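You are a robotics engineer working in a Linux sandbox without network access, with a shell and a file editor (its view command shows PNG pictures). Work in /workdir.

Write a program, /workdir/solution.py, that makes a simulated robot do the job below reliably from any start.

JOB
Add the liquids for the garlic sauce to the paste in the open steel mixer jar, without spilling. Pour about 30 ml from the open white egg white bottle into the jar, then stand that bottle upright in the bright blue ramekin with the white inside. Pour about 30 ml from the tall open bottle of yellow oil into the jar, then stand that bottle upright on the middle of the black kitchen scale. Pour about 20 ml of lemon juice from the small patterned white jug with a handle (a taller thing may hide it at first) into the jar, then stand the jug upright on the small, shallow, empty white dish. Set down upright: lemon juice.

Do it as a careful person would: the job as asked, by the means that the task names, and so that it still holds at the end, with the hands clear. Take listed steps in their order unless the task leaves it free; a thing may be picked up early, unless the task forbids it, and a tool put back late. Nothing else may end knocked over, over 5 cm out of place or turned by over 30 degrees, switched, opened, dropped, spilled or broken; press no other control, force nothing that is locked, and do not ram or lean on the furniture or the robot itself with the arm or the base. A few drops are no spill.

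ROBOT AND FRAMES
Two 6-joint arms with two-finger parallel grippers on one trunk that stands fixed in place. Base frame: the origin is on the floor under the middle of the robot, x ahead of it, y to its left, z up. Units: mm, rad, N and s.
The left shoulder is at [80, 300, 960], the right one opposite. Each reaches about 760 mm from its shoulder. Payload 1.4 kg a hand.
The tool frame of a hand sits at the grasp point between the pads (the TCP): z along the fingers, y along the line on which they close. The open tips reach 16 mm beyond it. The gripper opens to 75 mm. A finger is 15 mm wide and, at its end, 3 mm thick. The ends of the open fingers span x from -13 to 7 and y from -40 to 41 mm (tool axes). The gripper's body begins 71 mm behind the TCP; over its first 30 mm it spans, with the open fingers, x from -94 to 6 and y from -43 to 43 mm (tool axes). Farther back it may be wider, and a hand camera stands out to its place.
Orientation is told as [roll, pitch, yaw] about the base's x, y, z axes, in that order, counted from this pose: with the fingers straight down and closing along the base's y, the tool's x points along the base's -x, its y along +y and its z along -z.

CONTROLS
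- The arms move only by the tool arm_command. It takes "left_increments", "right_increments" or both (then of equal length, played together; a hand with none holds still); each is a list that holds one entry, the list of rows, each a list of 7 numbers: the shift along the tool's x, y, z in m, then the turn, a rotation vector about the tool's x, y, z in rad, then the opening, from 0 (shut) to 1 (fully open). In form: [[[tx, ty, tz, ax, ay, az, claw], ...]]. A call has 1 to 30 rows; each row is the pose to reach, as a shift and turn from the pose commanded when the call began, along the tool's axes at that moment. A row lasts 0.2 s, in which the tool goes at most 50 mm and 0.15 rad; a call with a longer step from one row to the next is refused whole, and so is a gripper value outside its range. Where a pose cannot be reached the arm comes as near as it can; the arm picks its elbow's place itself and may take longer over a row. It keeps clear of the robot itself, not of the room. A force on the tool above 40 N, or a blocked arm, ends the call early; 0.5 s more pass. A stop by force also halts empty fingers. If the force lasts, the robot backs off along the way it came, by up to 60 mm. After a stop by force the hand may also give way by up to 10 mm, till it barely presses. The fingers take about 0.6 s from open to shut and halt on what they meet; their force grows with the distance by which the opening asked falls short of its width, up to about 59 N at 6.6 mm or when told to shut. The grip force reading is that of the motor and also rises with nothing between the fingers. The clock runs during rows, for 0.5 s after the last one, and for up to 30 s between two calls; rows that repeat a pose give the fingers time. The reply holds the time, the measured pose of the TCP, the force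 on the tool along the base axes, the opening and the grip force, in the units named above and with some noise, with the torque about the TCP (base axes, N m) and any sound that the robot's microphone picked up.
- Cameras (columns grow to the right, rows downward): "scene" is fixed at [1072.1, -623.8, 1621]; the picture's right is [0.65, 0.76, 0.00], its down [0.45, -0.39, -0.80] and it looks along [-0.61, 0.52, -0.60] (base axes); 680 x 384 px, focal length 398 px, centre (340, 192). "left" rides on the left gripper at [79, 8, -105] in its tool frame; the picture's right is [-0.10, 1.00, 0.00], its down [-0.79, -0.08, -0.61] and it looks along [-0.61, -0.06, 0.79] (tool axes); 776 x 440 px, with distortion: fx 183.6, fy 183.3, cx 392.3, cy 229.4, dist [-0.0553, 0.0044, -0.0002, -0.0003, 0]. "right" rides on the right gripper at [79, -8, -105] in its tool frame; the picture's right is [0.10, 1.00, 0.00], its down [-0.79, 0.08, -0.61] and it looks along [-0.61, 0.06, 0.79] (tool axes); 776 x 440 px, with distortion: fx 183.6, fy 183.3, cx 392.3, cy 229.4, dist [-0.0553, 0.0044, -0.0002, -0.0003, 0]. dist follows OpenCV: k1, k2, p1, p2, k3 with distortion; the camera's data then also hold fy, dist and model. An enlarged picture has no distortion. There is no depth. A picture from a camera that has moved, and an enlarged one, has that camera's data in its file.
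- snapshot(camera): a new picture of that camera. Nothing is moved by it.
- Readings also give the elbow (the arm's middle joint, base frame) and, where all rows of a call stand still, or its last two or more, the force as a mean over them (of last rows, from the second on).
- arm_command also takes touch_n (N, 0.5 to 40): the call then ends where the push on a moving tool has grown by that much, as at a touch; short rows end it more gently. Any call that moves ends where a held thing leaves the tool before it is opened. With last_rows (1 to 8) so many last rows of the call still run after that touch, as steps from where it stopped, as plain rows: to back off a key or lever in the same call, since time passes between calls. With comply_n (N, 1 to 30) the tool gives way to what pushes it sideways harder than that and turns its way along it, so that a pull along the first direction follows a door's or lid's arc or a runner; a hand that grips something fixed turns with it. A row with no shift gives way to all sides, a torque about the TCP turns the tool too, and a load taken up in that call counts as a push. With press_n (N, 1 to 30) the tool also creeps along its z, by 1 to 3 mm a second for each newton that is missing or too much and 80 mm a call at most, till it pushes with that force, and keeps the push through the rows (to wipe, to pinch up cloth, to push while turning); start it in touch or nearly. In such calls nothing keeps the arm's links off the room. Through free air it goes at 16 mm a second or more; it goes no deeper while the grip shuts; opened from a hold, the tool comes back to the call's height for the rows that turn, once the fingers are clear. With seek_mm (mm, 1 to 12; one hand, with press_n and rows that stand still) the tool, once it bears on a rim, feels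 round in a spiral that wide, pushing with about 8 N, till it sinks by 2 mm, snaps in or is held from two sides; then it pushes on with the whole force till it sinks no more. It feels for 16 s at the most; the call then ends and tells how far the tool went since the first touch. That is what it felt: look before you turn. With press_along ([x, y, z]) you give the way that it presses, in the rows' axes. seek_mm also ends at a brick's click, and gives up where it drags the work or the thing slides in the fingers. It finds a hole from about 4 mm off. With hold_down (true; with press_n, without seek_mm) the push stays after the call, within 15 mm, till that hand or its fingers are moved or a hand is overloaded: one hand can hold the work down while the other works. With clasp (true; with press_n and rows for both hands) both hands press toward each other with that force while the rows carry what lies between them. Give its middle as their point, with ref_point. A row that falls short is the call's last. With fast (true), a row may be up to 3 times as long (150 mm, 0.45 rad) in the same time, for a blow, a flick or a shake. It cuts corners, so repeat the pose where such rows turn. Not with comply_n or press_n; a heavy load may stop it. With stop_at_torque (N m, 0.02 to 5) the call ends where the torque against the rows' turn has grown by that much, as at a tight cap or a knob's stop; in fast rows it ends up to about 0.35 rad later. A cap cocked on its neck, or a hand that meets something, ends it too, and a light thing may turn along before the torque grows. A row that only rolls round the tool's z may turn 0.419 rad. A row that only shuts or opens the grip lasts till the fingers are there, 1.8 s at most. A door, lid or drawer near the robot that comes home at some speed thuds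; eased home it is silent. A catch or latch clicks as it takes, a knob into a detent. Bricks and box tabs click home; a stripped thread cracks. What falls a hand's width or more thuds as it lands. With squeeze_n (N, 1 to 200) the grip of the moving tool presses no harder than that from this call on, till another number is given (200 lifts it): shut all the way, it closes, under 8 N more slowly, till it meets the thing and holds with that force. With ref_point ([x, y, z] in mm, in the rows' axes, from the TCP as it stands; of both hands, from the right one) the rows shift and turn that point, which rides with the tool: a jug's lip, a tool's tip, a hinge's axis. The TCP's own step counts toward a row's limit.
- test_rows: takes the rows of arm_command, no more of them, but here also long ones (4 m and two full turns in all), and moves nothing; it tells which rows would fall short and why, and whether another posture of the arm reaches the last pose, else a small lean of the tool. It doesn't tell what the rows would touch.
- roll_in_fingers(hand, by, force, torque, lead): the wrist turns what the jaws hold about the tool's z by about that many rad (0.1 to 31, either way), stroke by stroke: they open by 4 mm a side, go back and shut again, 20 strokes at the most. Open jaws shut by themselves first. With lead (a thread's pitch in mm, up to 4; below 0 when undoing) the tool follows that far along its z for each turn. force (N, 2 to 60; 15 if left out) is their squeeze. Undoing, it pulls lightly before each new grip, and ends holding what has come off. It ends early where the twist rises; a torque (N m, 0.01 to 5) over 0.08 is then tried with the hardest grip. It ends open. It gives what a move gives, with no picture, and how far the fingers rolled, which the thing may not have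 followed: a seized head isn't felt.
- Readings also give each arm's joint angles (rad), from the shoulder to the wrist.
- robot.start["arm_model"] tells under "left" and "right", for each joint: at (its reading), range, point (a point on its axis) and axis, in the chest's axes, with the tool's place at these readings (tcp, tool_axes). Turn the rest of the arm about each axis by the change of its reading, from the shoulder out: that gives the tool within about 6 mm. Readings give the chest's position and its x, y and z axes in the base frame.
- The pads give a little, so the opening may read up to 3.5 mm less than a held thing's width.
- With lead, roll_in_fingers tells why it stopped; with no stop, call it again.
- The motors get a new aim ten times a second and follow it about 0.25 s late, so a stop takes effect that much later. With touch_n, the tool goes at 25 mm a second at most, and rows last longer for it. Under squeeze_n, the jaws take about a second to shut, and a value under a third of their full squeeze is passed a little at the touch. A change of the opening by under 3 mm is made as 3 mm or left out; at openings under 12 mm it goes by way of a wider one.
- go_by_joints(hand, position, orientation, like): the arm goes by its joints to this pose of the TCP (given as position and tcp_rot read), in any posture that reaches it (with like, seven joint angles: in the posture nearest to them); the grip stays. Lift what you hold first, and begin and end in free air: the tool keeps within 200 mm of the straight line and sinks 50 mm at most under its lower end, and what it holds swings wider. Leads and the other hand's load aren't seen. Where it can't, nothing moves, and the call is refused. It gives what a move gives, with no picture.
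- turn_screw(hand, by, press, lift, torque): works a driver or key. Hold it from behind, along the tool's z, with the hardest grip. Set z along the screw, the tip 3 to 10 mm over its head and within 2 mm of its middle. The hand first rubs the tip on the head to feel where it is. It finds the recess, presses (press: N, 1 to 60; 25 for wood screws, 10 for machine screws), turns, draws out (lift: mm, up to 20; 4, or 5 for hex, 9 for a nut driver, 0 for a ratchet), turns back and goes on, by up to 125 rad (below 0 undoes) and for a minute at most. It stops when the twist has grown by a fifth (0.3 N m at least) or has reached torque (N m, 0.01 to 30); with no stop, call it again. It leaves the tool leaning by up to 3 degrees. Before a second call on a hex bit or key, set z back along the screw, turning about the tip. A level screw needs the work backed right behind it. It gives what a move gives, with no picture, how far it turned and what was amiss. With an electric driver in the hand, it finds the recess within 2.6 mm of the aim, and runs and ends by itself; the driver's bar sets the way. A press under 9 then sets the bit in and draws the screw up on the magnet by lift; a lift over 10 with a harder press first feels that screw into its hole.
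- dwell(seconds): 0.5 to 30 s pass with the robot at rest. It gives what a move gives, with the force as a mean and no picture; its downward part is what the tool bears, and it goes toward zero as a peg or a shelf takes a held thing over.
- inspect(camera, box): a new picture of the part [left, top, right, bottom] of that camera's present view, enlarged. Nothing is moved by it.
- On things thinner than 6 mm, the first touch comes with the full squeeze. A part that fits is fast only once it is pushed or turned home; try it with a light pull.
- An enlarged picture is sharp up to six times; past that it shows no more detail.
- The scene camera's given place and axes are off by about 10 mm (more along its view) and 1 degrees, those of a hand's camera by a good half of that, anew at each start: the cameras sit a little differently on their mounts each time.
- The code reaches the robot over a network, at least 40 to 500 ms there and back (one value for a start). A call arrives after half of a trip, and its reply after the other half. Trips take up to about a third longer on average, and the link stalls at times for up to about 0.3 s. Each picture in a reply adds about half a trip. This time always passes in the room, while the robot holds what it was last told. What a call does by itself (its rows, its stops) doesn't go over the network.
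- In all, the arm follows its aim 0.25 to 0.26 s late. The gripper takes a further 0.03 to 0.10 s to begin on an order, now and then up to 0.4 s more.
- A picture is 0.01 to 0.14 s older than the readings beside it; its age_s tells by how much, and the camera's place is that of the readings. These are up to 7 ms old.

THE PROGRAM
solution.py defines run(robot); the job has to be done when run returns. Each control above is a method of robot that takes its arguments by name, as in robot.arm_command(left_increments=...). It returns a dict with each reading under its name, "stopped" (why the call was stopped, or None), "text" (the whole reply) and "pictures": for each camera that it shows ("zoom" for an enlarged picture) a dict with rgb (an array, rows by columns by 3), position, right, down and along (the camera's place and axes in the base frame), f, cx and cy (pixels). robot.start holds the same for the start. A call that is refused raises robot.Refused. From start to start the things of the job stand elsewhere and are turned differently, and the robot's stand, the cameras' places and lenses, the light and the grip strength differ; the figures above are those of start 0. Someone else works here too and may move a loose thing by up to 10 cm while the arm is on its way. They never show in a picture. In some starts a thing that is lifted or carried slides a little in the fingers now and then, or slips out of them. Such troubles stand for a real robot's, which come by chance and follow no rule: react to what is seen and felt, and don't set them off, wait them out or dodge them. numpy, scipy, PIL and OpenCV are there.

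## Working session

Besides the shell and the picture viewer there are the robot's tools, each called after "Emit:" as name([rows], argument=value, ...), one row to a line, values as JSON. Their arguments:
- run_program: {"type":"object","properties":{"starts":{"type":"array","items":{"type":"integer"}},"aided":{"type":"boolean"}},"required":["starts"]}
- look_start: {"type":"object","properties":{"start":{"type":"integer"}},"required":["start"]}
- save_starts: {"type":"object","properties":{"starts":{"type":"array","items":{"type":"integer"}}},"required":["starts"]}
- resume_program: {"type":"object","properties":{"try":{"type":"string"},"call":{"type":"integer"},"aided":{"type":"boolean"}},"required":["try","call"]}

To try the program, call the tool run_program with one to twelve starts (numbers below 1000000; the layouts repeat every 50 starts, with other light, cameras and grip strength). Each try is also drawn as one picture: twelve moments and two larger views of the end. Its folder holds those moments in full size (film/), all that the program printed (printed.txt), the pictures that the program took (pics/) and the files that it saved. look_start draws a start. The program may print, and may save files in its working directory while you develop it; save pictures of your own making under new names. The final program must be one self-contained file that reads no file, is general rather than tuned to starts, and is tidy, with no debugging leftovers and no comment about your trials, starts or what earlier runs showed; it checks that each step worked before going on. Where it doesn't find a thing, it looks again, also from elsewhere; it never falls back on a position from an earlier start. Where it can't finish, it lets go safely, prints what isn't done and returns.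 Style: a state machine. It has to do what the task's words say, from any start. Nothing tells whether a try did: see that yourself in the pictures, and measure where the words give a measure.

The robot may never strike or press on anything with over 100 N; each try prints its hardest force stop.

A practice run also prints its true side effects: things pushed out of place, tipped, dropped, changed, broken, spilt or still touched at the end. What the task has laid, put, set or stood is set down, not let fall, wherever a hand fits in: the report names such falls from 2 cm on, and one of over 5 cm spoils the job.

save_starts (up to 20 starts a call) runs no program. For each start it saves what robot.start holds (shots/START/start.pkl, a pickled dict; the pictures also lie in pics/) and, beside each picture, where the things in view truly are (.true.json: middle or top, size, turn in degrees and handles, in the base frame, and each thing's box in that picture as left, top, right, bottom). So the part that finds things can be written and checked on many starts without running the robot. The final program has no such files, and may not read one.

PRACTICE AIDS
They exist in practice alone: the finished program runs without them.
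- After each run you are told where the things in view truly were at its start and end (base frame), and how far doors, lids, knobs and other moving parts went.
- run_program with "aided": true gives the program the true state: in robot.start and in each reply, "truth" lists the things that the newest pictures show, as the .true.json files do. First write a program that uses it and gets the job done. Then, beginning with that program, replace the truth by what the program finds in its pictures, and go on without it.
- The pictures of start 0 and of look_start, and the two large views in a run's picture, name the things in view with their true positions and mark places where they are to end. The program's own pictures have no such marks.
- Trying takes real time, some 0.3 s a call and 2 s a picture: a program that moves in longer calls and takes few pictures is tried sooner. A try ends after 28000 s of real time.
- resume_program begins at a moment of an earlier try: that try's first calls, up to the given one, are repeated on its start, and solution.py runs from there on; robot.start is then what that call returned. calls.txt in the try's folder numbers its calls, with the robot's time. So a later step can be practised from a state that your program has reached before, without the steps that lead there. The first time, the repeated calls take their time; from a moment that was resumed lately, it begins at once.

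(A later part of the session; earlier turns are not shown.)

```bash
cd /workdir && cat src/10_geometry.py src/20_shapes.py src/25_robot_shape.py src/30_vision.py
```

```text
import itertools
import math
from dataclasses import dataclass

import cv2
import numpy as np
from scipy.optimize import least_squares
from scipy.spatial import cKDTree
from scipy.spatial.transform import Rotation

# ---------------------------------------------------------------- geometry (mm, rad)

X, Y, Z = np.eye(3)
DEG = math.pi / 180
COUNTER = 900.0


def unit(v):
    return v / np.maximum(np.linalg.norm(v, axis=-1, keepdims=True), 1e-9)


def rot(axis, angle):
    """Rotation matrices about one axis, for any array of angles."""
    cross = np.cross(np.eye(3), axis)
    angle = np.asarray(angle, float)[..., None, None]
    return np.eye(3) + np.sin(angle) * cross + (1 - np.cos(angle)) * (cross @ cross)


def turn(vector):
    return Rotation.from_rotvec(vector).as_matrix()


def turn_of(matrix):
    return Rotation.from_matrix(matrix).as_rotvec()


def pose(R=np.eye(3), p=(0, 0, 0)):
    R, p = np.asarray(R, float), np.asarray(p, float)
    T = np.zeros(np.broadcast_shapes(R.shape[:-2], p.shape[:-1]) + (4, 4))
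    T[..., :3, :3], T[..., :3, 3], T[..., 3, 3] = R, p, 1
    return T


def shift(*p):
    return pose(p=p if len(p) == 3 else p[0])


def inv(T):
    back = np.swapaxes(T[..., :3, :3], -1, -2)
    return pose(back, -(back @ T[..., :3, 3:])[..., 0])


def apply(T, points):
    points = np.asarray(points, float)
    return points @ np.swapaxes(T[..., :3, :3], -1, -2) + (T[..., None, :3, 3] if points.ndim > 1 else T[..., :3, 3])


def nudged(T, delta):
    """T shifted by delta[:3] and turned about its origin by delta[3:], both in base axes."""
    return pose(turn(delta[..., 3:]) @ T[..., :3, :3], T[..., :3, 3] + delta[..., :3])


def difference(A, B):
    """The delta that nudges B onto A."""
    return np.concatenate([A[..., :3, 3] - B[..., :3, 3], turn_of(A[..., :3, :3] @ np.swapaxes(B[..., :3, :3], -1, -2))], -1)


def between(A, B, count=12):
    return nudged(A, np.linspace(0, 1, count)[:, None] * difference(B, A))


def polar(radius, angle, z=0.0):
    return np.stack(np.broadcast_arrays(radius * np.cos(angle), radius * np.sin(angle), z), -1)


def azimuth(v):
    return np.arctan2(v[..., 1], v[..., 0])


def wrap(angle):
    return (angle + math.pi) % (2 * math.pi) - math.pi


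def lean(T):
    """The angle between a frame's z and the vertical."""
    return math.acos(np.clip(T[2, 2], -1, 1))


def heading(bearing, dip, roll=0.0):
    """Tool axes with the fingers pointing along a bearing, dipped below level, and the camera underneath."""
    return rot(Z, bearing) @ rot(Y, math.pi / 2 + np.asarray(dip)) @ rot(Z, roll)


def along(line, step):
    """Evenly spaced points on a polyline, and its direction at each."""
    line = np.asarray(line, float)
    run = np.r_[0, np.cumsum(np.linalg.norm(np.diff(line, axis=0), axis=1))]
    count = max(1, round(run[-1] / step))
    at = (np.arange(count) + 0.5) * run[-1] / count
    points = np.stack([np.interp(at, run, column) for column in line.T], -1)
    return points, unit(np.diff(line, axis=0))[np.searchsorted(run, at) - 1]


# ---------------------------------------------------------------- arm kinematics

SIDE = {'left': 1.0, 'right': -1.0}
UPPER_ARM, FOREARM, FOREARM_BEND, WRIST = 264.0, 252.2, 0.2402, 74.0
WRIST_TO_TCP = np.array([44.0, 0.0, 166.4])
JOINT_RANGE = np.array([[-2.583, 3.019], [-1.536, 2.059], [0.035, 3.054],
                        [-1.536, 1.536], [0.035, 3.107], [-2.059, 2.059]])


def arm_base(hand):
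    return np.array([60.0, 300.0 * SIDE[hand], 960.0])


def chain(hand, q):
    """Tool poses and the places of shoulder, elbow, forearm end and wrist for arrays of joint angles."""
    q, side = np.asarray(q, float), SIDE[hand]
    bearing = -side * q[..., 0]
    pitch = q[..., 1] + q[..., 2] + q[..., 3]
    links = [arm_base(hand) + polar(20.0, bearing)]
    for length, angle in (UPPER_ARM, q[..., 1]), (FOREARM, q[..., 1] + q[..., 2] - FOREARM_BEND), (WRIST, pitch):
        links.append(links[-1] + length * polar(np.sin(angle), bearing, np.cos(angle)))
    R = rot(Z, bearing) @ rot(Y, pitch) @ rot(X, side * (math.pi / 2 - q[..., 4])) @ rot(Z, -side * q[..., 5])
    return pose(R, links[-1] + R @ WRIST_TO_TCP), np.stack(links, -2)


def forward(hand, q):
    return chain(hand, q)[0]


def room_in_range(q):
    return np.minimum(q - JOINT_RANGE[:, 0], JOINT_RANGE[:, 1] - q).min(-1)


def inverse(hand, T):
    """Joint angles for arrays of tool poses, and the angle left to the nearest limit (below 0: out of reach)."""
    side, R = SIDE[hand], T[..., :3, :3]
    wrist = T[..., :3, 3] - R @ WRIST_TO_TCP - arm_base(hand)
    bearing = azimuth(wrist)
    M = rot(Z, -bearing) @ R
    pitch = (np.arctan2(M[..., 0, 2], M[..., 2, 2]) + 0.8) % (2 * math.pi) - 0.8
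    out = np.hypot(wrist[..., 0], wrist[..., 1]) - 20 - WRIST * np.sin(pitch)
    up = wrist[..., 2] - WRIST * np.cos(pitch)
    stretch = (out ** 2 + up ** 2 - UPPER_ARM ** 2 - FOREARM ** 2) / (2 * UPPER_ARM * FOREARM)
    bend = np.arccos(np.clip(stretch, -1, 1))
    shoulder = np.arctan2(out, up) - np.arctan2(FOREARM * np.sin(bend), UPPER_ARM + FOREARM * np.cos(bend))
    elbow = bend + FOREARM_BEND
    q = np.stack([-side * bearing, shoulder, elbow, pitch - shoulder - elbow,
                  math.pi / 2 + side * np.arcsin(np.clip(M[..., 1, 2], -1, 1)),
                  -side * np.arctan2(M[..., 1, 0], M[..., 1, 1])], -1)
    return q, np.minimum(room_in_range(q), bend - 0.25 - np.maximum(stretch - 1, 0))


# ---------------------------------------------------------------- shapes of the things

# A cue is the change of (lightness, redness, yellowness) across an edge, or on a line against both its sides.
ANY, DARKER, LIGHTER, WHITER = (0, 0, 0), (-1, 0, 0), (1, 0, 0), (0.3, 0.3, 0.9)
BLUER, TEAL, YELLOW, BROWN = (-0.3, -0.3, -0.9), (-0.5, -1.0, -0.5), (0, 0.5, 1.0), (-0.7, 0.7, 0.4)


def circle(radius, z, step=9.0):
    return polar(radius, np.linspace(0, 2 * math.pi, max(8, round(2 * math.pi * radius / step)), endpoint=False), z)


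def block(*spans, step=14.0):
    """Points on the faces of a box."""
    grid = np.stack(np.meshgrid(*[np.linspace(a, b, 2 + int((b - a) / step)) for a, b in spans]), -1).reshape(-1, 3)
    return grid[np.any((grid == grid.min(0)) | (grid == grid.max(0)), axis=1)]


class Shape:
    """The outline of a thing in its own frame, z up from the middle of its foot.

    wall:    (radius, z) from foot to top, for a round thing
    outline: (lowest z, highest z, cue) of the stretches of the wall that show as a silhouette
    rings:   (radius, z, cue, width); width 0 is an edge, its cue holding on the side of the thing's middle
    wires:   (polyline, cue, width) fixed in the thing; an edge's cue holds on its left, seen from above
    tubes:   (polyline, radius, cue), such as a handle
    paint:   (colour, radius, z) of surfaces that face a camera
    body:    points on the surface, for a thing that is not round
    """

    def __init__(self, wall, outline=(), rings=(), wires=(), tubes=(), paint=(), body=None):
        self.wall = np.array(wall, float)
        self.outline, self.rings, self.wires, self.tubes, self.paint = outline, rings, wires, tubes, paint
        self.radius, self.height = self.wall.max(0)
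        self.round, self.turnable = body is None, len(wires) + len(tubes) > 0
        if self.round:
            body = np.vstack([circle(r, z) for r, z in [self.wall[0], *along(self.wall, 9)[0], self.wall[-1]]])
        self.span = np.abs(body[:, :2]).max()
        self.parts = [body] + [(along(line, 7)[0][:, None] + radius * np.r_[np.eye(3), -np.eye(3)]).reshape(-1, 3)
                               for line, radius, _ in tubes]

    def radius_at(self, z):
        return np.interp(z, self.wall[:, 1], self.wall[:, 0])

    def hides(self, points, eye, margin=-0.8):
        """Whether the lines from these points to the eye pass through the body."""
        ray = unit(eye - points)
        level = np.maximum(np.hypot(ray[:, 0], ray[:, 1]), 0.2)
        nearest = -(points[:, :2] * ray[:, :2]).sum(1) / level ** 2
        run = nearest[:, None] + np.linspace(-1, 1, 13) * self.radius / level[:, None]
        run = np.clip(run, 2.0, np.linalg.norm(eye - points, axis=1)[:, None])
        x, y, z = np.moveaxis(points[:, None] + run[..., None] * ray[:, None], -1, 0)
        return ((z > -margin) & (z < self.height + margin) & (np.hypot(x, y) < self.radius_at(z) + margin)).any(1)

    def round_edges(self, eye, step):
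        bearing = azimuth(eye)
        wall, slope = along(self.wall, step)
        for low, high, cue in self.outline:
            keep = (wall[:, 1] > low) & (wall[:, 1] < high) & (slope[:, 1] > 0.3)
            (r, z), (dr, dz) = wall[keep].T, slope[keep].T
            cosine = (r + dr / dz * (eye[2] - z)) / max(math.hypot(*eye[:2]), 1.0)
            r, z, dr, dz, cosine = (a[np.abs(cosine) < 0.95] for a in (r, z, dr, dz, cosine))
            for angle in bearing + np.arccos(cosine), bearing - np.arccos(cosine):
                yield polar(r, angle, z), polar(dr, angle, dz), polar(-dz, angle, dr), cue, 0
        for r, z, cue, width in self.rings:
            angle = bearing + np.linspace(0, 2 * math.pi, max(12, round(2 * math.pi * r / step)), endpoint=False)
            points = polar(r, angle, z)
            inward = polar(-0.2, angle, 1.0 if z < self.height / 2 else -1.0) if z < self.height - 4 else polar(-1.0, angle)
            yield points, polar(1.0, angle + math.pi / 2), inward, cue, width

    def turned_edges(self, eye, step):
        for line, cue, width in self.wires:
            points, direction = along(line, step)
            yield points, direction, np.cross(Z, direction), cue, width
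        for line, radius, cue in self.tubes:
            points, direction = along(line, step)
            aside = unit(np.cross(direction, eye - points))
            for sign in 1, -1:
                yield points + sign * radius * aside, direction, -sign * aside, cue, 0

    def edges(self, eye, step, round_part=True, turned_part=True):
        """Rows of [point, direction, inward direction, cue, width] for the edges that an eye there sees."""
        parts = [*(self.round_edges(eye, step) if round_part else ()),
                 *(self.turned_edges(eye, step) if turned_part else ())]
        rows = np.vstack([np.c_[p, d, i, np.tile([*cue, width], (len(p), 1))] for p, d, i, cue, width in parts])
        return rows[~self.hides(rows[:, :3], eye)]


def rounded_rectangle(half_x, half_y, corner, z):
    angle = np.linspace(0, math.pi / 2, 5)
    arcs = [polar(corner, angle + k * math.pi / 2, z) + [sx * (half_x - corner), sy * (half_y - corner), 0]
            for k, (sx, sy) in enumerate([(1, 1), (-1, 1), (-1, -1), (1, -1)])]
    return np.vstack(arcs + [arcs[0][:1]])


def upright_curve(points):
    return [(x, 0, z) for x, z in points]


def spout(radius):
    angle = np.linspace(-0.5, 0.5, 9)
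    return polar(radius + 7.0 * np.exp(-(angle / 0.36) ** 2), angle, 79.5)


# The jug's spout points along its x, the jar's handle too; the scale's display lies toward its -x.
SHAPES = {
    'egg': Shape(
        [(25.5, 0), (28.2, 5), (28.2, 93), (26.5, 99), (15, 119), (15, 138)], [(4, 118, ANY), (124, 138, ANY)],
        [(26, 0.5, ANY, 0), (28.2, 21.4, TEAL, 2), (28.2, 78, TEAL, 2), (16.8, 121.5, TEAL, 3), (14.7, 138, ANY, 0)],
        paint=[('white', 28, 10), ('white', 28, 87), ('white', 21, 109), ('white', 15, 131)]),
    'oil': Shape(
        [(28, 0), (30.8, 6), (30.8, 138), (13.5, 192), (13.5, 218)], [(4, 190, ANY)],
        [(28.5, 0.5, ANY, 0), (31, 44.6, BROWN, 2.5), (31, 110, BROWN, 2.5), (15.2, 201, YELLOW, 3)],
        paint=[('yellow', 30.8, 20), ('yellow', 30.8, 33)]),
    'jug': Shape(
        [(22, 0), (23, 3), (28.7, 22), (29.8, 29), (28.8, 38), (24.9, 55), (23.7, 64), (24.4, 80)], [(2, 70, ANY)],
        [(22.2, 0.5, ANY, 0), (23.5, 79.5, LIGHTER, 2.5)], [(spout(23.5), LIGHTER, 2.5)],
        [(upright_curve([(-28, 66.5), (-38, 69.5), (-50, 65), (-57.5, 54), (-56, 44), (-48, 33), (-38, 23), (-32, 21)]), 4.1, ANY)],
        [('white', 27, 16), ('white', 28, 40), ('white', 23.5, 64)]),
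    'jar': Shape(
        [(52.8, 0), (52.8, 18), (55.3, 19), (55.3, 42), (57.5, 45), (59.7, 60), (70, 165), (80, 168), (80, 171)],
        [(1, 41, DARKER), (46, 160, ANY)],
        [(53, 0, DARKER, 0), (56, 42.6, LIGHTER, 0), (80, 169, ANY, 0), (71.5, 171, ANY, 0)],
        tubes=[(upright_curve([(100, 60), (103, 158)]), 9.0, DARKER), (upright_curve([(78, 156), (96, 156)]), 8.0, DARKER)],
        paint=[('black', 53.5, 10), ('black', 56, 30)]),
    'ramekin': Shape(
        [(42.2, 0), (43.5, 38), (45, 40), (45, 44), (42.7, 46)], [(1, 44, BLUER)],
        [(42, 0, BLUER, 0), (42.7, 46, WHITER, 0)],
        paint=[('blue', 42.5, 10), ('blue', 43.5, 34)]),
    'dish': Shape(
        [(30, 0), (32, 3), (42, 10), (46.5, 20), (47.3, 25), (46, 26)], [(8, 25, ANY)],
        [(47.3, 25, ANY, 0), (42.3, 10.3, ANY, 0)],
        paint=[('white', 0, 10), ('white', 18, 12), ('white', -25, 12)]),
    'scale': Shape(
        [(1, 0), (1, 17)],
        wires=[(rounded_rectangle(110, 85, 18, 17), DARKER, 0),
               (rounded_rectangle(12.7, 30.5, 1, 18) - 85.3 * X, LIGHTER, 0)],
        paint=[('black', r, 18) for r in (-60, -30, 0, 40, 70)], body=block((-110, 110), (-85, 85), (17, 19))),
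}


# ---------------------------------------------------------------- shape of the robot

FULL_OPENING = 75.0
# Along a finger: tool z, how far its back reaches in x, and its thickness.
FINGER = np.array([(16, -8, 3), (4, -19, 4.8), (-8, -30, 7.2), (-20, -42, 11.8), (-33, -55, 17), (-46, -85, 22), (-58, -94, 24)], float)


def hand_parts(hand, opening, step=18):
    """Points on the convex parts of a hand, in its tool frame: two fingers, palm, motor and camera."""
    sections = FINGER if step > 12 else np.vstack([FINGER, along(FINGER, step)[0]])
    fingers = [np.array([(x, side * (opening / 2 + y), z) for z, back, thick in sections for y in (0, thick)
                         for x in np.linspace(7, back, 2 + int((7 - back) / step))]) for side in (1, -1)]
    palm = block((-95, 7), (-43, 43), (-87, -62), step=step)
    motor = polar(30.0, np.arange(10)[:, None] * math.pi / 5, np.linspace(-90, -190, 5)).reshape(-1, 3) - 44 * X
    camera = np.vstack([block((74, 103), (-11, 11), (-135, -106)), [(x, 0, -122) for x in range(-10, 75, 14)]])
    return [*fingers, palm, motor, camera + 9 * SIDE[hand] * Y]


def finger_outline(opening):
    """The edges of both fingers that their own camera sees against the room."""
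    wires = []
    for side in 1, -1:
        inner = [(back, side * (opening / 2 + 0.03 * (16 - z)), z) for z, back, _ in FINGER[3::-1]]
        outer = [(7, side * (opening / 2 + thick), z) for z, _, thick in FINGER[:6]]
        wires.append((np.array(inner + [(7, side * opening / 2, 16)] + outer) - [0.5, 0, 4.5], ANY, 0))
    return Shape([(0, 0), (0, 1)], wires=wires)


def link_parts(links):
    """Points round the upper arm, the forearm and the wrist."""
    ball = unit(block((-1, 1), (-1, 1), (-1, 1), step=2))
    return [(np.linspace(a, b, count)[:, None] + radius * ball).reshape(-1, 3)
            for a, b, radius, count in zip(links, links[1:], (45, 40, 36), (9, 9, 3))]


# ---------------------------------------------------------------- pictures

def remap(image, uv):
    flat = uv.reshape(len(uv), -1, 2).astype(np.float32)
    values = cv2.remap(image, flat, None, cv2.INTER_LINEAR, borderMode=cv2.BORDER_REPLICATE)
    return values.reshape(uv.shape[:-1] + image.shape[2:])


def blurred(image, sigma):
    return cv2.GaussianBlur(image, (0, 0), sigma)


class View:
    """A picture with the pose of its camera, as told and as corrected, and each arm's joint angles and opening."""

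    def __init__(self, picture, camera, postures):
        self.camera, self.postures, self.rgb = camera, postures, np.asarray(picture['rgb'])
        self.level = self.fingers = None
        self.focal = np.array([picture['f'], picture.get('fy') or picture['f']], float)
        self.centre = np.array([picture['cx'], picture['cy']], float)
        self.dist = picture.get('dist')
        axes = np.array([picture['right'], picture['down'], picture['along']]).T
        self.pose = self.told = pose(turn(turn_of(axes)), picture['position'])
        self.size = np.array(self.rgb.shape[1::-1])
        red, green, blue = np.moveaxis(np.log(self.rgb.astype(np.float32) + 24), -1, 0)
        self.tones = np.dstack([(red + green + blue) / 3, red - green, (red + green) / 2 - blue])
        self.kept = {}
        self.screen([])

    @property
    def eye(self):
        return self.pose[:3, 3]

    def distortion(self, x, y):
        k1, k2, p1, p2, k3 = self.dist
        r2 = x * x + y * y
        gain = r2 * (k1 + r2 * (k2 + r2 * k3))
        return np.stack([x * gain + 2 * p1 * x * y + p2 * (r2 + 2 * x * x),
                         y * gain + 2 * p2 * x * y + p1 * (r2 + 2 * y * y)], -1)

    def pixels_of_local(self, local):
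        xy = np.clip(local[..., :2] / np.maximum(local[..., 2:], 1.0), -6, 6)
        if self.dist is not None:
            xy = xy + self.distortion(xy[..., 0], xy[..., 1])
        return self.centre + self.focal * xy

    def pixels(self, points):
        return self.pixels_of_local((points - self.eye) @ self.pose[:3, :3])

    def rays(self, uv):
        """Unit rays through pixels, in the camera's axes."""
        xy = seen = (uv - self.centre) / self.focal
        for _ in range(0 if self.dist is None else 20):
            xy = seen - self.distortion(xy[..., 0], xy[..., 1])
        return unit(np.concatenate([xy, np.ones_like(xy[..., :1])], -1))

    def pixels_per_mm(self, point):
        across = np.linalg.svd((point - self.eye)[None])[2][1:]
        return max(0.1, np.linalg.norm(self.pixels(point + across) - self.pixels(point), axis=1).mean())

    def screen(self, bodies):
        """Note how far the view is free, given the convex bodies that stand in it."""
        self.depth = np.full(self.rgb.shape[:2], np.inf, np.float32)
        bodies = [(points - self.eye) @ self.pose[:3, :3] for points in bodies]
        for distance, local in sorted(((np.linalg.norm(b.mean(0)), b) for b in bodies), key=lambda pair: -pair[0]):
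            ahead = local[local[:, 2] > 0.3 * np.linalg.norm(local, axis=1)]
            if len(ahead) > 2:
                cv2.fillConvexPoly(self.depth, cv2.convexHull(self.pixels_of_local(ahead).astype(np.int32)), float(distance))

    def cell_of(self, uv):
        column, row = np.moveaxis(np.clip(uv + 0.5, 0, self.size - 1).astype(int), -1, 0)
        return row, column

    def shows(self, points, uv=None):
        uv = self.pixels(points) if uv is None else uv
        inside = ((uv > 2) & (uv < self.size - 3)).all(-1)
        return inside & (self.depth[self.cell_of(uv)] > np.linalg.norm(points - self.eye, axis=-1))

    def sample(self, uv, sigma):
        """The tones at these pixels, smoothed."""
        flat, margin = uv.reshape(-1, 2), 3 * sigma + 2
        low = np.clip(flat.min(0) - margin, 0, self.size - 2).astype(int)
        high = np.clip(flat.max(0) + margin, low + 2, self.size).astype(int)
        return remap(blurred(self.tones[low[1]:high[1], low[0]:high[0]], sigma), uv - low)

    def edge_map(self, tolerance, stride):
        """How clearly an edge of each of eight directions passes each pixel, over what clutter would give, in percent."""
        soft = blurred(self.tones, max(0.7, tolerance / 3)) * np.float32([1, 1.3, 1.3])
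        gx, gy = (cv2.Sobel(soft, -1, dx, 1 - dx, scale=0.125) for dx in (1, 0))
        xx, yy, xy = (np.einsum('ijk,ijk->ij', a, b) for a, b in ((gx, gx), (gy, gy), (gx, gy)))
        size, angle = np.sqrt(np.hypot(xx - yy, 2 * xy)), np.arctan2(2 * xy, xx - yy) / 2
        grid = np.dstack(np.meshgrid(*(np.arange(n, dtype=np.float32) for n in self.size)))
        step = np.dstack([np.cos(angle), np.sin(angle)])
        crest = (size >= remap(size, grid + step)) & (size > remap(size, grid - step))
        strength = crest * size ** 2 / (size ** 2 + np.float32(0.014) ** 2)
        layers = []
        for k in range(8):
            layer = strength * np.exp(5 * (np.cos(2 * angle - np.float32(k * math.pi / 4)) - 1))
            near = np.minimum(blurred(layer, tolerance) * (2.5 * tolerance), 1)
            layers.append((near - 0.7 * cv2.blur(near, (int(9 * tolerance),) * 2))[::stride, ::stride])
        return (100 * np.dstack(layers) - 8).astype(np.int8)

    def edge_support(self, points, normals, tolerance):
        grade = int(np.clip(round(math.log(tolerance / 1.3, 1.7)), 0, 3))
        stride = max(grade, 1)
        if grade not in self.kept:
            self.kept[grade] = self.edge_map(1.3 * 1.7 ** grade, stride)
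        uv, layer = self.pixels(points), np.round(azimuth(normals) * 8 / math.pi).astype(int) % 8
        row, column = self.cell_of(uv + (stride - 1) / 2)
        return self.kept[grade][row // stride, column // stride, layer] * self.shows(points, uv) / 100

    def normals(self, points, directions, inwards):
        """The pixels of edge points and the unit normals there, pointing to the cue's side."""
        uv = self.pixels(points)
        tangent = self.pixels(points + 0.5 * directions) - uv
        normal = unit(np.stack([-tangent[..., 1], tangent[..., 0]], -1))
        flip = ((self.pixels(points + 0.5 * inwards) - uv) * normal).sum(-1, keepdims=True) < 0
        return uv, np.where(flip, -normal, normal)


def level_with_room(view, reach):
    """The camera's true axes, as the room's straight lines tell them, and their information matrix."""
    grey = (np.sqrt(cv2.cvtColor(view.rgb, cv2.COLOR_RGB2GRAY) / 255.0) * 255).astype(np.uint8)
    found = cv2.createLineSegmentDetector(cv2.LSD_REFINE_STD, 0.8, 0.6, 1.0).detect(grey)[0]
    lines = np.zeros((0, 2, 2)) if found is None else found.reshape(-1, 2, 2).astype(float)
    lines = lines[(np.linalg.norm(lines[:, 0] - lines[:, 1], axis=1) > 12) & np.isinf(view.depth[view.cell_of(lines.mean(1))])]
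    length = np.linalg.norm(lines[:, 0] - lines[:, 1], axis=1)
    ends = view.rays(lines) @ view.pose[:3, :3].T
    planes = unit(np.cross(ends[:, 0], ends[:, 1]))
    noise = (0.004 + 0.35 / length)[:, None] * np.sqrt(np.maximum(1 - unit(ends.sum(1)) ** 2, 0.02))
    steps = np.arange(-reach, reach + 1e-6, 1.1 * DEG)
    trials = turn(np.stack(np.meshgrid(steps, steps, steps), -1).reshape(-1, 3)).astype(np.float32)
    misfit = (planes.astype(np.float32) @ trials.transpose(0, 2, 1)) ** 2 / (noise ** 2 + 0.008 ** 2).astype(np.float32)
    R = trials[np.argmax(np.exp(-0.5 * misfit.min(2)) @ length)].astype(float)
    for k in range(12):
        turned, spread = planes @ R.T, np.hypot(noise, 0.008 * 0.6 ** k)
        axis = np.abs(turned / spread).argmin(1)
        spread = spread[np.arange(len(axis)), axis]
        error = turned[np.arange(len(axis)), axis] / spread
        slope = np.cross(turned, np.eye(3)[axis]) / spread[:, None]
        weighted = slope.T * np.exp(-0.5 * (error / 1.5) ** 2)
        information = weighted @ slope + np.eye(3) / 0.1 ** 2
        R = turn(-np.linalg.solve(information, weighted @ error)) @ R
    return turn(turn_of(R)) @ view.pose[:3, :3], information


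# ---------------------------------------------------------------- fitting shapes to pictures

WINDOW = 9


def edge_peaks(view, uv, normals, cues, widths, spacing):
    """Strength and place (in steps of spacing) of the edges met along each normal."""
    margin = 4
    steps = np.arange(-WINDOW - margin - 1, WINDOW + margin + 2)
    tangents = normals[:, ::-1] * [1, -1]
    grid = (uv[:, None, None] + spacing * (steps[:, None, None] * normals[:, None, None]
                                           + np.array([-1.5, 0, 1.5])[:, None] * tangents[:, None, None]))
    samples = view.sample(grid, max(0.6, 0.5 * spacing))
    profile, middle = samples.mean(2), np.arange(margin, len(steps) - margin)
    change = profile[:, middle + 1] - profile[:, middle - 1]
    edge = np.where(cues.any(1)[:, None], (change * cues[:, None]).sum(2), np.linalg.norm(change, axis=2))
    gap = np.clip(np.round(widths / spacing + 1), 2, margin).astype(int)[:, None]
    tone, rows = (profile * cues[:, None]).sum(2), np.arange(len(uv))[:, None]
    before, after = tone[:, middle] - tone[rows, middle - gap], tone[:, middle] - tone[rows, middle + gap]
    line = np.where(np.minimum(before, after) > -0.3 * np.maximum(before, after), (before + after) / 2, 0)
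    response = np.maximum(np.where(widths[:, None] > 0, line, edge), 0)
    lengthwise = np.linalg.norm(samples[:, middle, 2] - samples[:, middle, 0], axis=2)
    strength = response ** 2 / (response ** 2 + 1.5 * lengthwise ** 2 + 0.03 ** 2)
    strength *= 0.7 + 0.3 * response / np.maximum(response.max(1, keepdims=True), 1e-6)
    low, mid, high = response[:, :-2], response[:, 1:-1], response[:, 2:]
    place = np.arange(-WINDOW, WINDOW + 1) + np.clip((high - low) / np.maximum(4 * mid - 2 * low - 2 * high, 1e-6), -0.5, 0.5)
    return strength[:, 1:-1] * ((mid >= low) & (mid > high)), place


def weight_of(information, slack):
    """The matrix that scales an error to standard deviations, allowing for some slack besides."""
    slack = np.asarray(slack, float)
    size, axes = np.linalg.eigh(information * np.outer(slack, slack))
    size = np.maximum(size, 0)
    return np.sqrt(size / (1 + size))[:, None] * axes.T / slack


class Match:
    """A shape fitted to one view: its pose, how well its edges agree, the share in sight, and its information."""

    def __init__(self, view, found, score=0.0, seen=0.0, information=np.zeros((6, 6))):
        self.view, self.score, self.seen = view, score, seen
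        self.local = inv(view.pose) @ found
        self.weight = weight_of(information, [1.5, 1.5, 1.5, 0.5 * DEG, 0.5 * DEG, 2 * DEG])

    @property
    def pose(self):
        return self.view.pose @ self.local


def best_shift(strength, slopes, prior):
    """The step, over a grid of the three best told directions, that lays most edges on peaks."""
    whiten = np.linalg.cholesky(np.linalg.inv(prior))
    _, size, axes = np.linalg.svd(slopes @ whiten, full_matrices=False)
    size = size[:3] / math.sqrt(len(slopes))
    counts = np.minimum(np.round(2.5 * size / 0.7), [9, 9, 4])
    grid = np.stack(np.meshgrid(*[np.arange(-n, n + 1) * 0.7 / s for n, s in zip(counts, size)]), -1).reshape(-1, 3)
    trials = grid @ axes[:3] @ whiten.T
    wide = np.pad(strength, ((0, 0), (2, 2)))
    wide = np.maximum(wide, 0.75 * np.maximum(np.roll(wide, 1, 1), np.roll(wide, -1, 1)))
    index = np.clip(np.round(trials @ slopes.T).astype(int) + WINDOW + 2, 0, wide.shape[1] - 1)
    return trials[np.argmax(wide[np.arange(len(slopes)), index].mean(1) - 0.008 * (grid ** 2).sum(1))]


def fit(view, shape, start, spread, reach=10.0, turned_part=True):
    """Fit a shape's edges to a view. spread: how far each of the six freedoms may be off; reach: mm to search."""
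    prior = np.diag(1 / np.maximum(spread, 1e-4) ** 2)
    scale = view.pixels_per_mm(apply(start, [0, 0, shape.height / 2]))
    finest = max(1.0, 0.55 * scale)
    T = start
    for level, spacing in enumerate(np.geomspace(max(finest, reach * scale / (WINDOW - 2)), finest, 3)):
        rows = shape.edges(apply(inv(T), view.eye), max(2.5, 3.0 / scale), turned_part=turned_part)
        points = apply(T, rows[:, :3])
        uv, normals = view.normals(points, rows[:, 3:6] @ T[:3, :3].T, rows[:, 6:9] @ T[:3, :3].T)
        keep = view.shows(points, uv)
        if keep.sum() < 12:
            return Match(view, start)
        rows, points, uv, normals = rows[keep], points[keep], uv[keep], normals[keep]
        strength, place = edge_peaks(view, uv, normals, rows[:, 9:12], rows[:, 12] * scale, spacing)
        slopes = np.stack([((view.pixels(points + 0.1 * axis) - uv) * normals).sum(1) for axis in (X, Y, Z)], 1) * 10 / spacing
        slopes = np.c_[slopes, np.cross(points - T[:3, 3], slopes)]
        step = best_shift(strength, slopes, prior) if level == 0 else np.zeros(6)
        noise = max(2.0, math.sqrt(len(rows) / 25))
        for sigma in 1.8, 1.4, 1.1, 0.9, 0.9:
            error = place - (slopes @ step)[:, None]
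            weights = strength * np.exp(-0.5 * (error / sigma) ** 2)
            pick = np.arange(len(rows)), weights.argmax(1)
            weighted = slopes.T * weights[pick] / (0.4 * noise) ** 2
            information = weighted @ slopes
            step = step + np.linalg.solve(information + prior, weighted @ error[pick] - prior @ (difference(T, start) + step))
        T = nudged(T, step)
    return Match(view, T, weights[pick].mean(), keep.mean(), information)
```

```bash
cd /workdir && cat src/35_search.py src/40_world.py src/50_rig.py
```

```text
# ---------------------------------------------------------------- searching the counter

# Tones against the counter's own: their mean, their spread, and how much finding them speaks for a thing.
COLOURS = {'white': ((-0.2, 0, 0), (0.45, 0.07, 0.12), 0.0), 'black': ((-1.25, 0.02, 0), (0.45, 0.08, 0.13), 0.7),
           'yellow': ((-0.5, 0.09, 0.42), (0.4, 0.09, 0.2), 0.7), 'blue': ((-0.95, -0.17, -0.42), (0.4, 0.13, 0.17), 0.7)}
CELL = 6.0
WORKTOP = np.stack(np.meshgrid(np.arange(270, 840, CELL), np.arange(-560, 560, CELL), [COUNTER], indexing='ij'), -1)[:, :, 0]
# How far a shape may be moved to fit a view: shifts in mm, turns in rad.
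ROUGHLY = np.array([9, 9, 6, 0.4 * DEG, 0.4 * DEG, 0])
CLOSELY = np.array([4, 4, 2.5, 0.3 * DEG, 0.3 * DEG, 0])
NEARBY = np.array([6, 6, 2.5, 0.4 * DEG, 0.4 * DEG, 0])
IN_FINGERS = np.array([5, 5, 5, 3 * DEG, 3 * DEG, 0])
TURNING = np.array([0, 0, 0, 0, 0, 5 * DEG])


def counter_tone(view):
    if 'counter' not in view.kept:
        points = WORKTOP[::3, ::3].reshape(-1, 3)
        tones = view.sample(view.pixels(points), 1.0)[view.shows(points)]
        view.kept['counter'] = np.median(tones[tones[:, 0] >= np.median(tones[:, 0])], 0) if len(tones) else np.array([5.4, 0, 0])
    return view.kept['counter']


def colour_support(view, shape, places):
    """Whether a view has the thing's colours where it would show them, standing at each of these places."""
    total = np.zeros(len(places))
    for colour, radius, z in shape.paint:
        points = places + polar(radius, azimuth(view.eye - places), z)
        uv, (mean, spread, worth) = view.pixels(points), COLOURS[colour]
        misfit = ((view.sample(uv, 1.4) - counter_tone(view) - mean) / spread) ** 2
        total += np.minimum(2 * np.exp(-0.25 * misfit.sum(1)) - 1.2, worth) * view.shows(points, uv)
    return total / len(shape.paint)


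def prospect(view, shape, places, yaw):
    """How well a view's edges agree with the thing standing at each of these places."""
    score, R = np.zeros(len(places)), rot(Z, yaw)
    tiles = np.floor(places[:, :2] / 130) @ [100, 1]
    in_sight = view.shows(places + Z * shape.height / 4) | view.shows(places + Z * shape.height)
    for tile in np.unique(tiles[in_sight]):
        inside = (tiles == tile) & in_sight
        middle = places[inside].mean(0)
        rows = shape.edges((view.eye - middle) @ R, (shape.span + shape.height / 3) / 6, turned_part=not shape.round)
        points = rows[:, :3] @ R.T
        normals = view.normals(middle + points, rows[:, 3:6] @ R.T, rows[:, 6:9] @ R.T)[1]
        tolerance = (3.0 if shape.round else 5.0) * view.pixels_per_mm(middle)
        score[inside] = view.edge_support(places[inside, None] + points, normals, tolerance).mean(1)
    return score


def turn_support(view, shape, T, angles):
    """How well a view agrees with the thing's handle, spout or display at each of these turns."""
    blocks = []
    for k, turned in enumerate(T @ pose(rot(Z, angles))):
        rows = shape.edges(apply(inv(turned), view.eye), 4.0, round_part=False)
        vectors = (rows[:, :9].reshape(-1, 3, 3) @ turned[:3, :3].T).reshape(-1, 9)
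        blocks.append(np.c_[vectors, rows[:, 9:], np.full(len(rows), k)])
    rows = np.vstack(blocks)
    rows[:, :3] += T[:3, 3]
    rows = rows[view.shows(rows[:, :3])]
    if not len(rows):
        return np.zeros(len(angles))
    scale = view.pixels_per_mm(T[:3, 3])
    uv, normals = view.normals(rows[:, :3], rows[:, 3:6], rows[:, 6:9])
    strength, place = edge_peaks(view, uv, normals, rows[:, 9:12], rows[:, 12] * scale, max(1.0, 1.3 * scale))
    support = (strength * np.exp(-0.5 * (place / 1.3) ** 2)).max(1)
    return np.bincount(rows[:, 13].astype(int), support - 0.3, len(angles))


def likely_poses(views, shape, allowed, blur, count):
    """The best poses for a thing, each as a list with the pose within blur cells that each view likes best."""
    window = np.ones((2 * blur + 1,) * 2, np.uint8)
    colours = np.full((len(views),) + allowed.shape, -1, np.float32)
    colours[:, allowed] = [0.25 * colour_support(view, shape, WORKTOP[allowed]) for view in views]
    yaws = np.arange(1 if shape.round else 18) * 10 * DEG
    if not shape.round:
        allowed = allowed & (colours.sum(0) >= np.sort(colours.sum(0), None)[-1500])
    maps = np.repeat(colours[None], len(yaws), 0)
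    maps[:, :, allowed] += [[prospect(view, shape, WORKTOP[allowed], yaw) for view in views] for yaw in yaws]
    total = np.array([sum(cv2.dilate(layer, window) + 0.3 * layer for layer in layers) for layers in maps])
    total[:, ~allowed] = -np.inf
    for _ in range(count):
        k, i, j = np.unravel_index(np.argmax(total), total.shape)
        near = np.s_[max(i - blur, 0):i + blur + 1, max(j - blur, 0):j + blur + 1]
        cells = WORKTOP[near].reshape(-1, 3)
        cost = 0.004 * np.linalg.norm(cells - WORKTOP[i, j], axis=1)
        yield [pose(rot(Z, yaws[k]), cells[np.argmax(layer[near].ravel() - cost)]) for layer in maps[k]]
        total[:, np.linalg.norm(WORKTOP - WORKTOP[i, j], axis=2) < shape.span] = -np.inf


# ---------------------------------------------------------------- calibration and what stands where

# An arm's errors: six joint offsets, a shift, and its camera's shift and turn on the mount.
ARM_SPREAD = np.r_[np.array([0.7, 0.5, 1.0, 2.5, 2.2, 3.5]) * DEG, [15] * 3, [5] * 3, [0.7 * DEG] * 3]
SCENE_SPREAD = np.r_[[12] * 3, [1.2 * DEG] * 3]


def joint_angles(readings, hand):
    return np.delete(readings[hand + '_joint angles'], 2)


class Calibration:
    """What the readings miss: the errors of each arm and of the scene camera."""

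    def __init__(self, start):
        self.errors = {'left': np.zeros(15), 'right': np.zeros(15), 'scene': np.zeros(6)}
        self.home = {hand: joint_angles(start, hand) for hand in SIDE}
        self.mount = {hand: inv(forward(hand, self.home[hand])) @ View(start['pictures'][hand], hand, {}).told for hand in SIDE}

    def chain(self, hand, q):
        T, links = chain(hand, q + self.errors[hand][:6])
        return shift(self.errors[hand][6:9]) @ T, links + self.errors[hand][6:9]

    def tool(self, hand, q):
        return self.chain(hand, q)[0]

    def joints(self, hand, T):
        """The readings at which the tool truly is at T, and the angle that they leave to the nearest limit."""
        q, spare = inverse(hand, shift(-self.errors[hand][6:9]) @ T)
        q = q - self.errors[hand][:6]
        return q, np.minimum(spare, np.minimum(inverse(hand, forward(hand, q))[1], room_in_range(q)))

    def camera_in_hand(self, hand):
        return nudged(self.mount[hand], self.errors[hand][9:])

    def camera(self, view):
        if view.camera == 'scene':
            return nudged(view.told, self.errors['scene'])
        return self.tool(view.camera, view.postures[view.camera][0]) @ self.camera_in_hand(view.camera)

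    def arm_parts(self, hand, q, opening):
        T, links = self.chain(hand, q)
        return [apply(T, part) for part in hand_parts(hand, opening)] + link_parts(links)

    def robot_parts(self, view):
        return [part for hand, posture in view.postures.items() for part in self.arm_parts(hand, *posture)]

    def take_bearings(self, view):
        """Measure how a wide view lies to the room's lines, and where it has its own fingers."""
        view.pose = self.camera(view)
        if view.camera != 'scene':
            q, opening = view.postures[view.camera]
            match = fit(view, finger_outline(opening), self.tool(view.camera, q), np.r_[6, 6, 6, [DEG] * 3], 14)
            view.fingers = match.local[:3, 3] if match.score > 0.55 else None
        view.screen(self.robot_parts(view))
        axes, information = level_with_room(view, (4 if view.camera == 'scene' else 11) * DEG)
        view.level = axes, weight_of(information, [0.2 * DEG] * 3)

    def adjust(self, views, things):
        """Solve for all errors and the things' places at once."""
        def misfit(x):
            self.errors = dict(left=x[:15], right=x[15:30], scene=x[30:36])
            for view in views:
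                view.pose = self.camera(view)
            rows = [x[:36] / np.r_[ARM_SPREAD, ARM_SPREAD, SCENE_SPREAD]]
            rows += [(self.tool(hand, q) - forward(hand, q))[:3, 3] / 5 for hand, q in self.home.items()]
            measured = [view.level[1] @ turn_of(view.pose[:3, :3] @ view.level[0].T) for view in views if view.level]
            measured += [(inv(self.camera_in_hand(view.camera))[:3, 3] - view.fingers) / 0.8
                         for view in views if view.fingers is not None]
            for thing, place in zip(things, x[36:].reshape(-1, 3)):
                measured += list(thing.misfit(place))
            return np.concatenate(rows + [damped(row) for row in measured])

        start = np.concatenate([*self.errors.values(), *(thing.place for thing in things)])
        scale = np.r_[ARM_SPREAD, ARM_SPREAD, SCENE_SPREAD, [10, 10, 0.1] * len(things)]
        x = least_squares(misfit, start, x_scale=scale, ftol=1e-3, max_nfev=20).x
        misfit(x)
        for thing, place in zip(things, x[36:].reshape(-1, 3)):
            thing.pose = standing(place)


def damped(error):
    """An error in standard deviations, scaled so that a gross one weighs little."""
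    size = (error ** 2).sum(-1, keepdims=True) / 16 + 1e-9
    return error * np.sqrt(np.log1p(size) / size)


def standing(place):
    return pose(rot(Z, place[2]), [place[0], place[1], COUNTER])


class Thing:
    def __init__(self, name):
        self.name, self.shape = name, SHAPES[name]
        self.pose, self.matches = None, []

    @property
    def place(self):
        return np.r_[self.pose[:2, 3], azimuth(self.pose[:3, 0])]

    def parts(self):
        return [apply(self.pose, part) for part in self.shape.parts]

    def misfit(self, place):
        errors = difference(np.array([match.pose for match in self.matches]), standing(place))
        return np.einsum('nij,nj->ni', [match.weight for match in self.matches], errors)

    def settle(self, matches):
        """Stand the thing where these matches have it."""
        self.matches = matches
        self.pose = max(matches, key=lambda match: match.score * match.seen).pose
        self.pose = standing(least_squares(lambda place: damped(self.misfit(place)).ravel(), self.place, x_scale=[10, 10, 0.1]).x)


def evidence(shape, matches):
    return sum((match.score - 0.28) * match.seen + 0.2 * min(colour_support(match.view, shape, match.pose[None, :3, 3])[0], 0)
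               for match in matches)


class World:
    """The things found so far, and the means to find them."""

    def __init__(self, start):
        self.calibration = Calibration(start)
        self.things = {name: Thing(name) for name in SHAPES}

    def others(self, *but):
        return [thing for thing in self.things.values() if thing.pose is not None and thing not in but]

    def screen(self, views, thing):
        parts = [part for other in self.others(thing) for part in other.parts()]
        for view in views:
            view.screen(parts + self.calibration.robot_parts(view))

    def candidates(self, thing, views, allowed, blur):
        spread = (ROUGHLY if blur > 1 else CLOSELY) + (0 if thing.shape.round else TURNING)
        for starts in likely_poses(views, thing.shape, allowed, blur, 5):
            matches = [fit(view, thing.shape, start, spread, turned_part=not thing.shape.round) for view, start in zip(views, starts)]
            yield [match for match in matches if match.seen > 0.25]

    def find(self, thing, views, blur=1, near=None):
        """Search the counter, or the part of it near a place, for a thing."""
        self.screen(views, thing)
        allowed = np.ones(WORKTOP.shape[:2], bool) if near is None else np.linalg.norm(WORKTOP - near, axis=2) < 135
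        for other in self.others(thing):
            allowed &= np.linalg.norm(WORKTOP[..., :2] - other.pose[:2, 3], axis=2) > 0.7 * (other.shape.span + thing.shape.span)
        matches = max(self.candidates(thing, views, allowed, blur), key=lambda matches: evidence(thing.shape, matches))
        self.note('find', thing.name, evidence(thing.shape, matches), [match.score for match in matches])
        if evidence(thing.shape, matches) < (0.55 if near is None else 0.2) or max(match.score for match in matches) < 0.42:
            return False
        thing.settle([match for match in matches if match.score > 0.33])
        return True

    def note(self, *words):
        pass

    def spot(self, thing, view, spread=NEARBY, reach=10):
        """Fit a thing in one view, close to where it is thought to be."""
        self.screen([view], thing)
        return fit(view, thing.shape, thing.pose, spread + thing.shape.turnable * TURNING, reach)

    def refine(self, thing, views):
        """Fit a found thing anew, with its turn."""
        self.screen(views, thing)
        start, shape = thing.pose, thing.shape
        if shape.turnable:
            angles = np.arange(0, 360, 6 if shape.round else 180) * DEG
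            centres = {match.view: match.pose[:3, 3] for match in thing.matches}
            support = sum(turn_support(view, shape, pose(start[:3, :3], centres.get(view, start[:3, 3])), angles) for view in views)
            start = start @ pose(rot(Z, angles[np.argmax(support)]))
        matches = [fit(view, shape, start, CLOSELY + shape.turnable * TURNING, 7) for view in views]
        matches = [match for match in matches if match.seen > 0.25 and match.score > 0.33]
        if matches:
            thing.settle(matches)


# ---------------------------------------------------------------- moving the arms and taking pictures

ROW_TIME = 0.2
JOINT_FRICTION = np.array([0.24, 0.28, 0.4, 0.42, 0.39, 0.3]) * DEG
JOINT_STIFFNESS = np.array([45, 45, 110, 10, 10, 11]) * 1000.0
COMMAND_RANGE = JOINT_RANGE + [0.012, -0.012] + np.outer(np.arange(6) == 2, [FOREARM_BEND + 0.05, 0])
BRISK, STEADY, SLOW = (200.0, 0.62), (140.0, 0.5), (50.0, 0.25)


class Stopped(Exception):
    """A move did not run to its end."""


def densely(poses):
    """A path through these poses in small steps."""
    legs = [between(A, B, 2 + int(np.abs(difference(B, A) * [1, 1, 1, 200, 200, 200]).max() / 15))
            for A, B in zip(poses, poses[1:])]
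    return np.concatenate([legs[0][:1]] + [leg[1:] for leg in legs])


def timed(path, pace):
    """The poses along a path, one for each row, easing in and out."""
    steps = difference(path[1:], path[:-1])
    durations = np.maximum(*(np.linalg.norm(part, axis=1) / speed for part, speed in zip(np.hsplit(steps, 2), pace))) + 1e-6
    ends = np.cumsum(durations)
    count = math.ceil(ends[-1] / ROW_TIME)
    count += min(count - 1, 2)
    rates = np.minimum(np.minimum(np.arange(1, count + 1), np.arange(count, 0, -1)), 3)
    times = np.cumsum(rates) / rates.sum() * ends[-1]
    k = np.minimum(np.searchsorted(ends, times), len(steps) - 1)
    return nudged(path[k], steps[k] * (1 + (times - ends[k]) / durations[k])[:, None])


class Arm:
    """One arm: its readings, what it holds, and what its soft joints need on top of a wanted posture."""

    def __init__(self, hand, calibration, readings):
        self.hand, self.calibration = hand, calibration
        self.read(readings)
        self.command, self.opening = forward(hand, self.q), FULL_OPENING
        self.last_way, self.bias = np.zeros(6), np.zeros(6)
        self.held, self.in_hand, self.weight = None, np.eye(4), 0.0

    def read(self, readings):
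        self.q, self.width = joint_angles(readings, self.hand), readings[self.hand + '_gripper_width']

    @property
    def tool(self):
        return self.calibration.tool(self.hand, self.q)

    def joints(self, T):
        return self.calibration.joints(self.hand, T)

    def parts(self):
        return self.calibration.arm_parts(self.hand, self.q, self.width)

    def sag(self, q):
        """How far each joint gives under one newton at the middle of the held thing."""
        middle = apply(self.in_hand, [0, 0, 0.38 * self.held.shape.height]) if self.held else np.zeros(3)
        height = apply(forward(self.hand, q[..., None, :] + 1e-3 * np.r_[np.zeros((1, 6)), np.eye(6)]), middle)[..., 2]
        return (height[..., 1:] - height[..., :1]) / 1e-3 / JOINT_STIFFNESS

    def commands(self, poses, weight):
        """The poses to command so that the tool goes through the given ones, its load changing to weight at the start."""
        q = self.joints(densely([self.tool, *poses]))[0]
        ways = [self.last_way]
        for step in np.diff(q, axis=0):
            ways.append(np.clip(ways[-1] + step / (0.1 * DEG), -1, 1))
        self.last_way, self.weight = ways[-1], weight
        wanted = np.clip(q + JOINT_FRICTION * ways + weight * self.sag(q) + self.bias, *COMMAND_RANGE.T)
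        return np.concatenate([self.command[None], forward(self.hand, wanted)])

    def swing_to(self, q):
        """The poses on the way to a posture if each joint turns evenly."""
        return list(self.calibration.tool(self.hand, np.linspace(self.q, q, 12)[1:]))

    def learn(self):
        """Put down what the joints lack of their command to the load first, and the rest to a bias."""
        lack = inverse(self.hand, self.command)[0] - self.q - JOINT_FRICTION * self.last_way
        sag = self.sag(self.q)
        if self.weight > 0:
            self.weight = max(0.1, lack @ sag / (sag @ sag))
        self.bias = lack - self.weight * sag


class Rig:
    """The robot: moves, grips and pictures."""

    def __init__(self, robot):
        self.robot, self.time = robot, robot.start['t']
        self.world = World(robot.start)
        self.arms = {hand: Arm(hand, self.world.calibration, robot.start) for hand in SIDE}

    def other(self, arm):
        return next(other for other in self.arms.values() if other is not arm)

    def play(self, rows):
        """Command a list of poses for each of one or both arms."""
        length = max(map(len, rows.values()))
        for first in range(0, length, 30):
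            call = {}
            for arm, poses in rows.items():
                poses = poses[np.minimum(np.arange(first, min(first + 30, length)), len(poses) - 1)]
                steps = inv(arm.command) @ poses
                claw = np.full(len(poses), arm.opening / FULL_OPENING)
                call[arm.hand + '_increments'] = [np.c_[steps[:, :3, 3] / 1000, turn_of(steps[:, :3, :3]), claw].tolist()]
                arm.command = poses[-1]
            self.take(self.robot.arm_command(**call), rows)

    def take(self, reply, moved):
        self.time = reply['t']
        for arm in self.arms.values():
            arm.read(reply)
            if arm.held:
                arm.held.pose = arm.tool @ arm.in_hand
        short = [arm for arm in self.arms.values() if arm.hand + ' hand out of reach' in reply['text']]
        for arm in short:
            arm.command = forward(arm.hand, arm.q + arm.weight * arm.sag(arm.q))
        if reply['stopped']:
            for arm in moved:
                arm.command = forward(arm.hand, arm.q)
            raise Stopped(reply['stopped'])

    def move(self, arm, poses, pace=STEADY, weight=None):
        self.move_all({arm: poses}, pace, weight)

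    def move_all(self, paths, pace=BRISK, weight=None):
        self.play({arm: timed(arm.commands(poses, arm.weight if weight is None else weight), pace) for arm, poses in paths.items()})
        for arm in paths:
            arm.learn()

    def settle(self, arm, T, within=2.0):
        for _ in range(3):
            if np.linalg.norm(difference(arm.tool, T) * [1, 1, 1, 120, 120, 120]) < within:
                break
            self.move(arm, [T], SLOW)

    def grip(self, arm, opening):
        arm.opening = opening
        self.play({arm: np.array([arm.command] * 4)})

    def view(self, picture, camera):
        view = View(picture, camera, {hand: (arm.q, arm.width) for hand, arm in self.arms.items()})
        view.pose = self.world.calibration.camera(view)
        return view

    def picture(self, camera):
        return self.view(self.robot.snapshot(camera=camera)['pictures'][camera], camera)

    def enlarged(self, wide, pixels):
        """A new, enlarged picture of the part of a wide view that has these pixels."""
        low = np.clip(pixels.min(0), 0, wide.size - 20)
        high = np.clip(pixels.max(0), low + 19, wide.size - 1)
        reply = self.robot.inspect(camera=wide.camera, box=[*map(float, low), *map(float, high)])
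        return self.view(reply['pictures']['zoom'], wide.camera)
```

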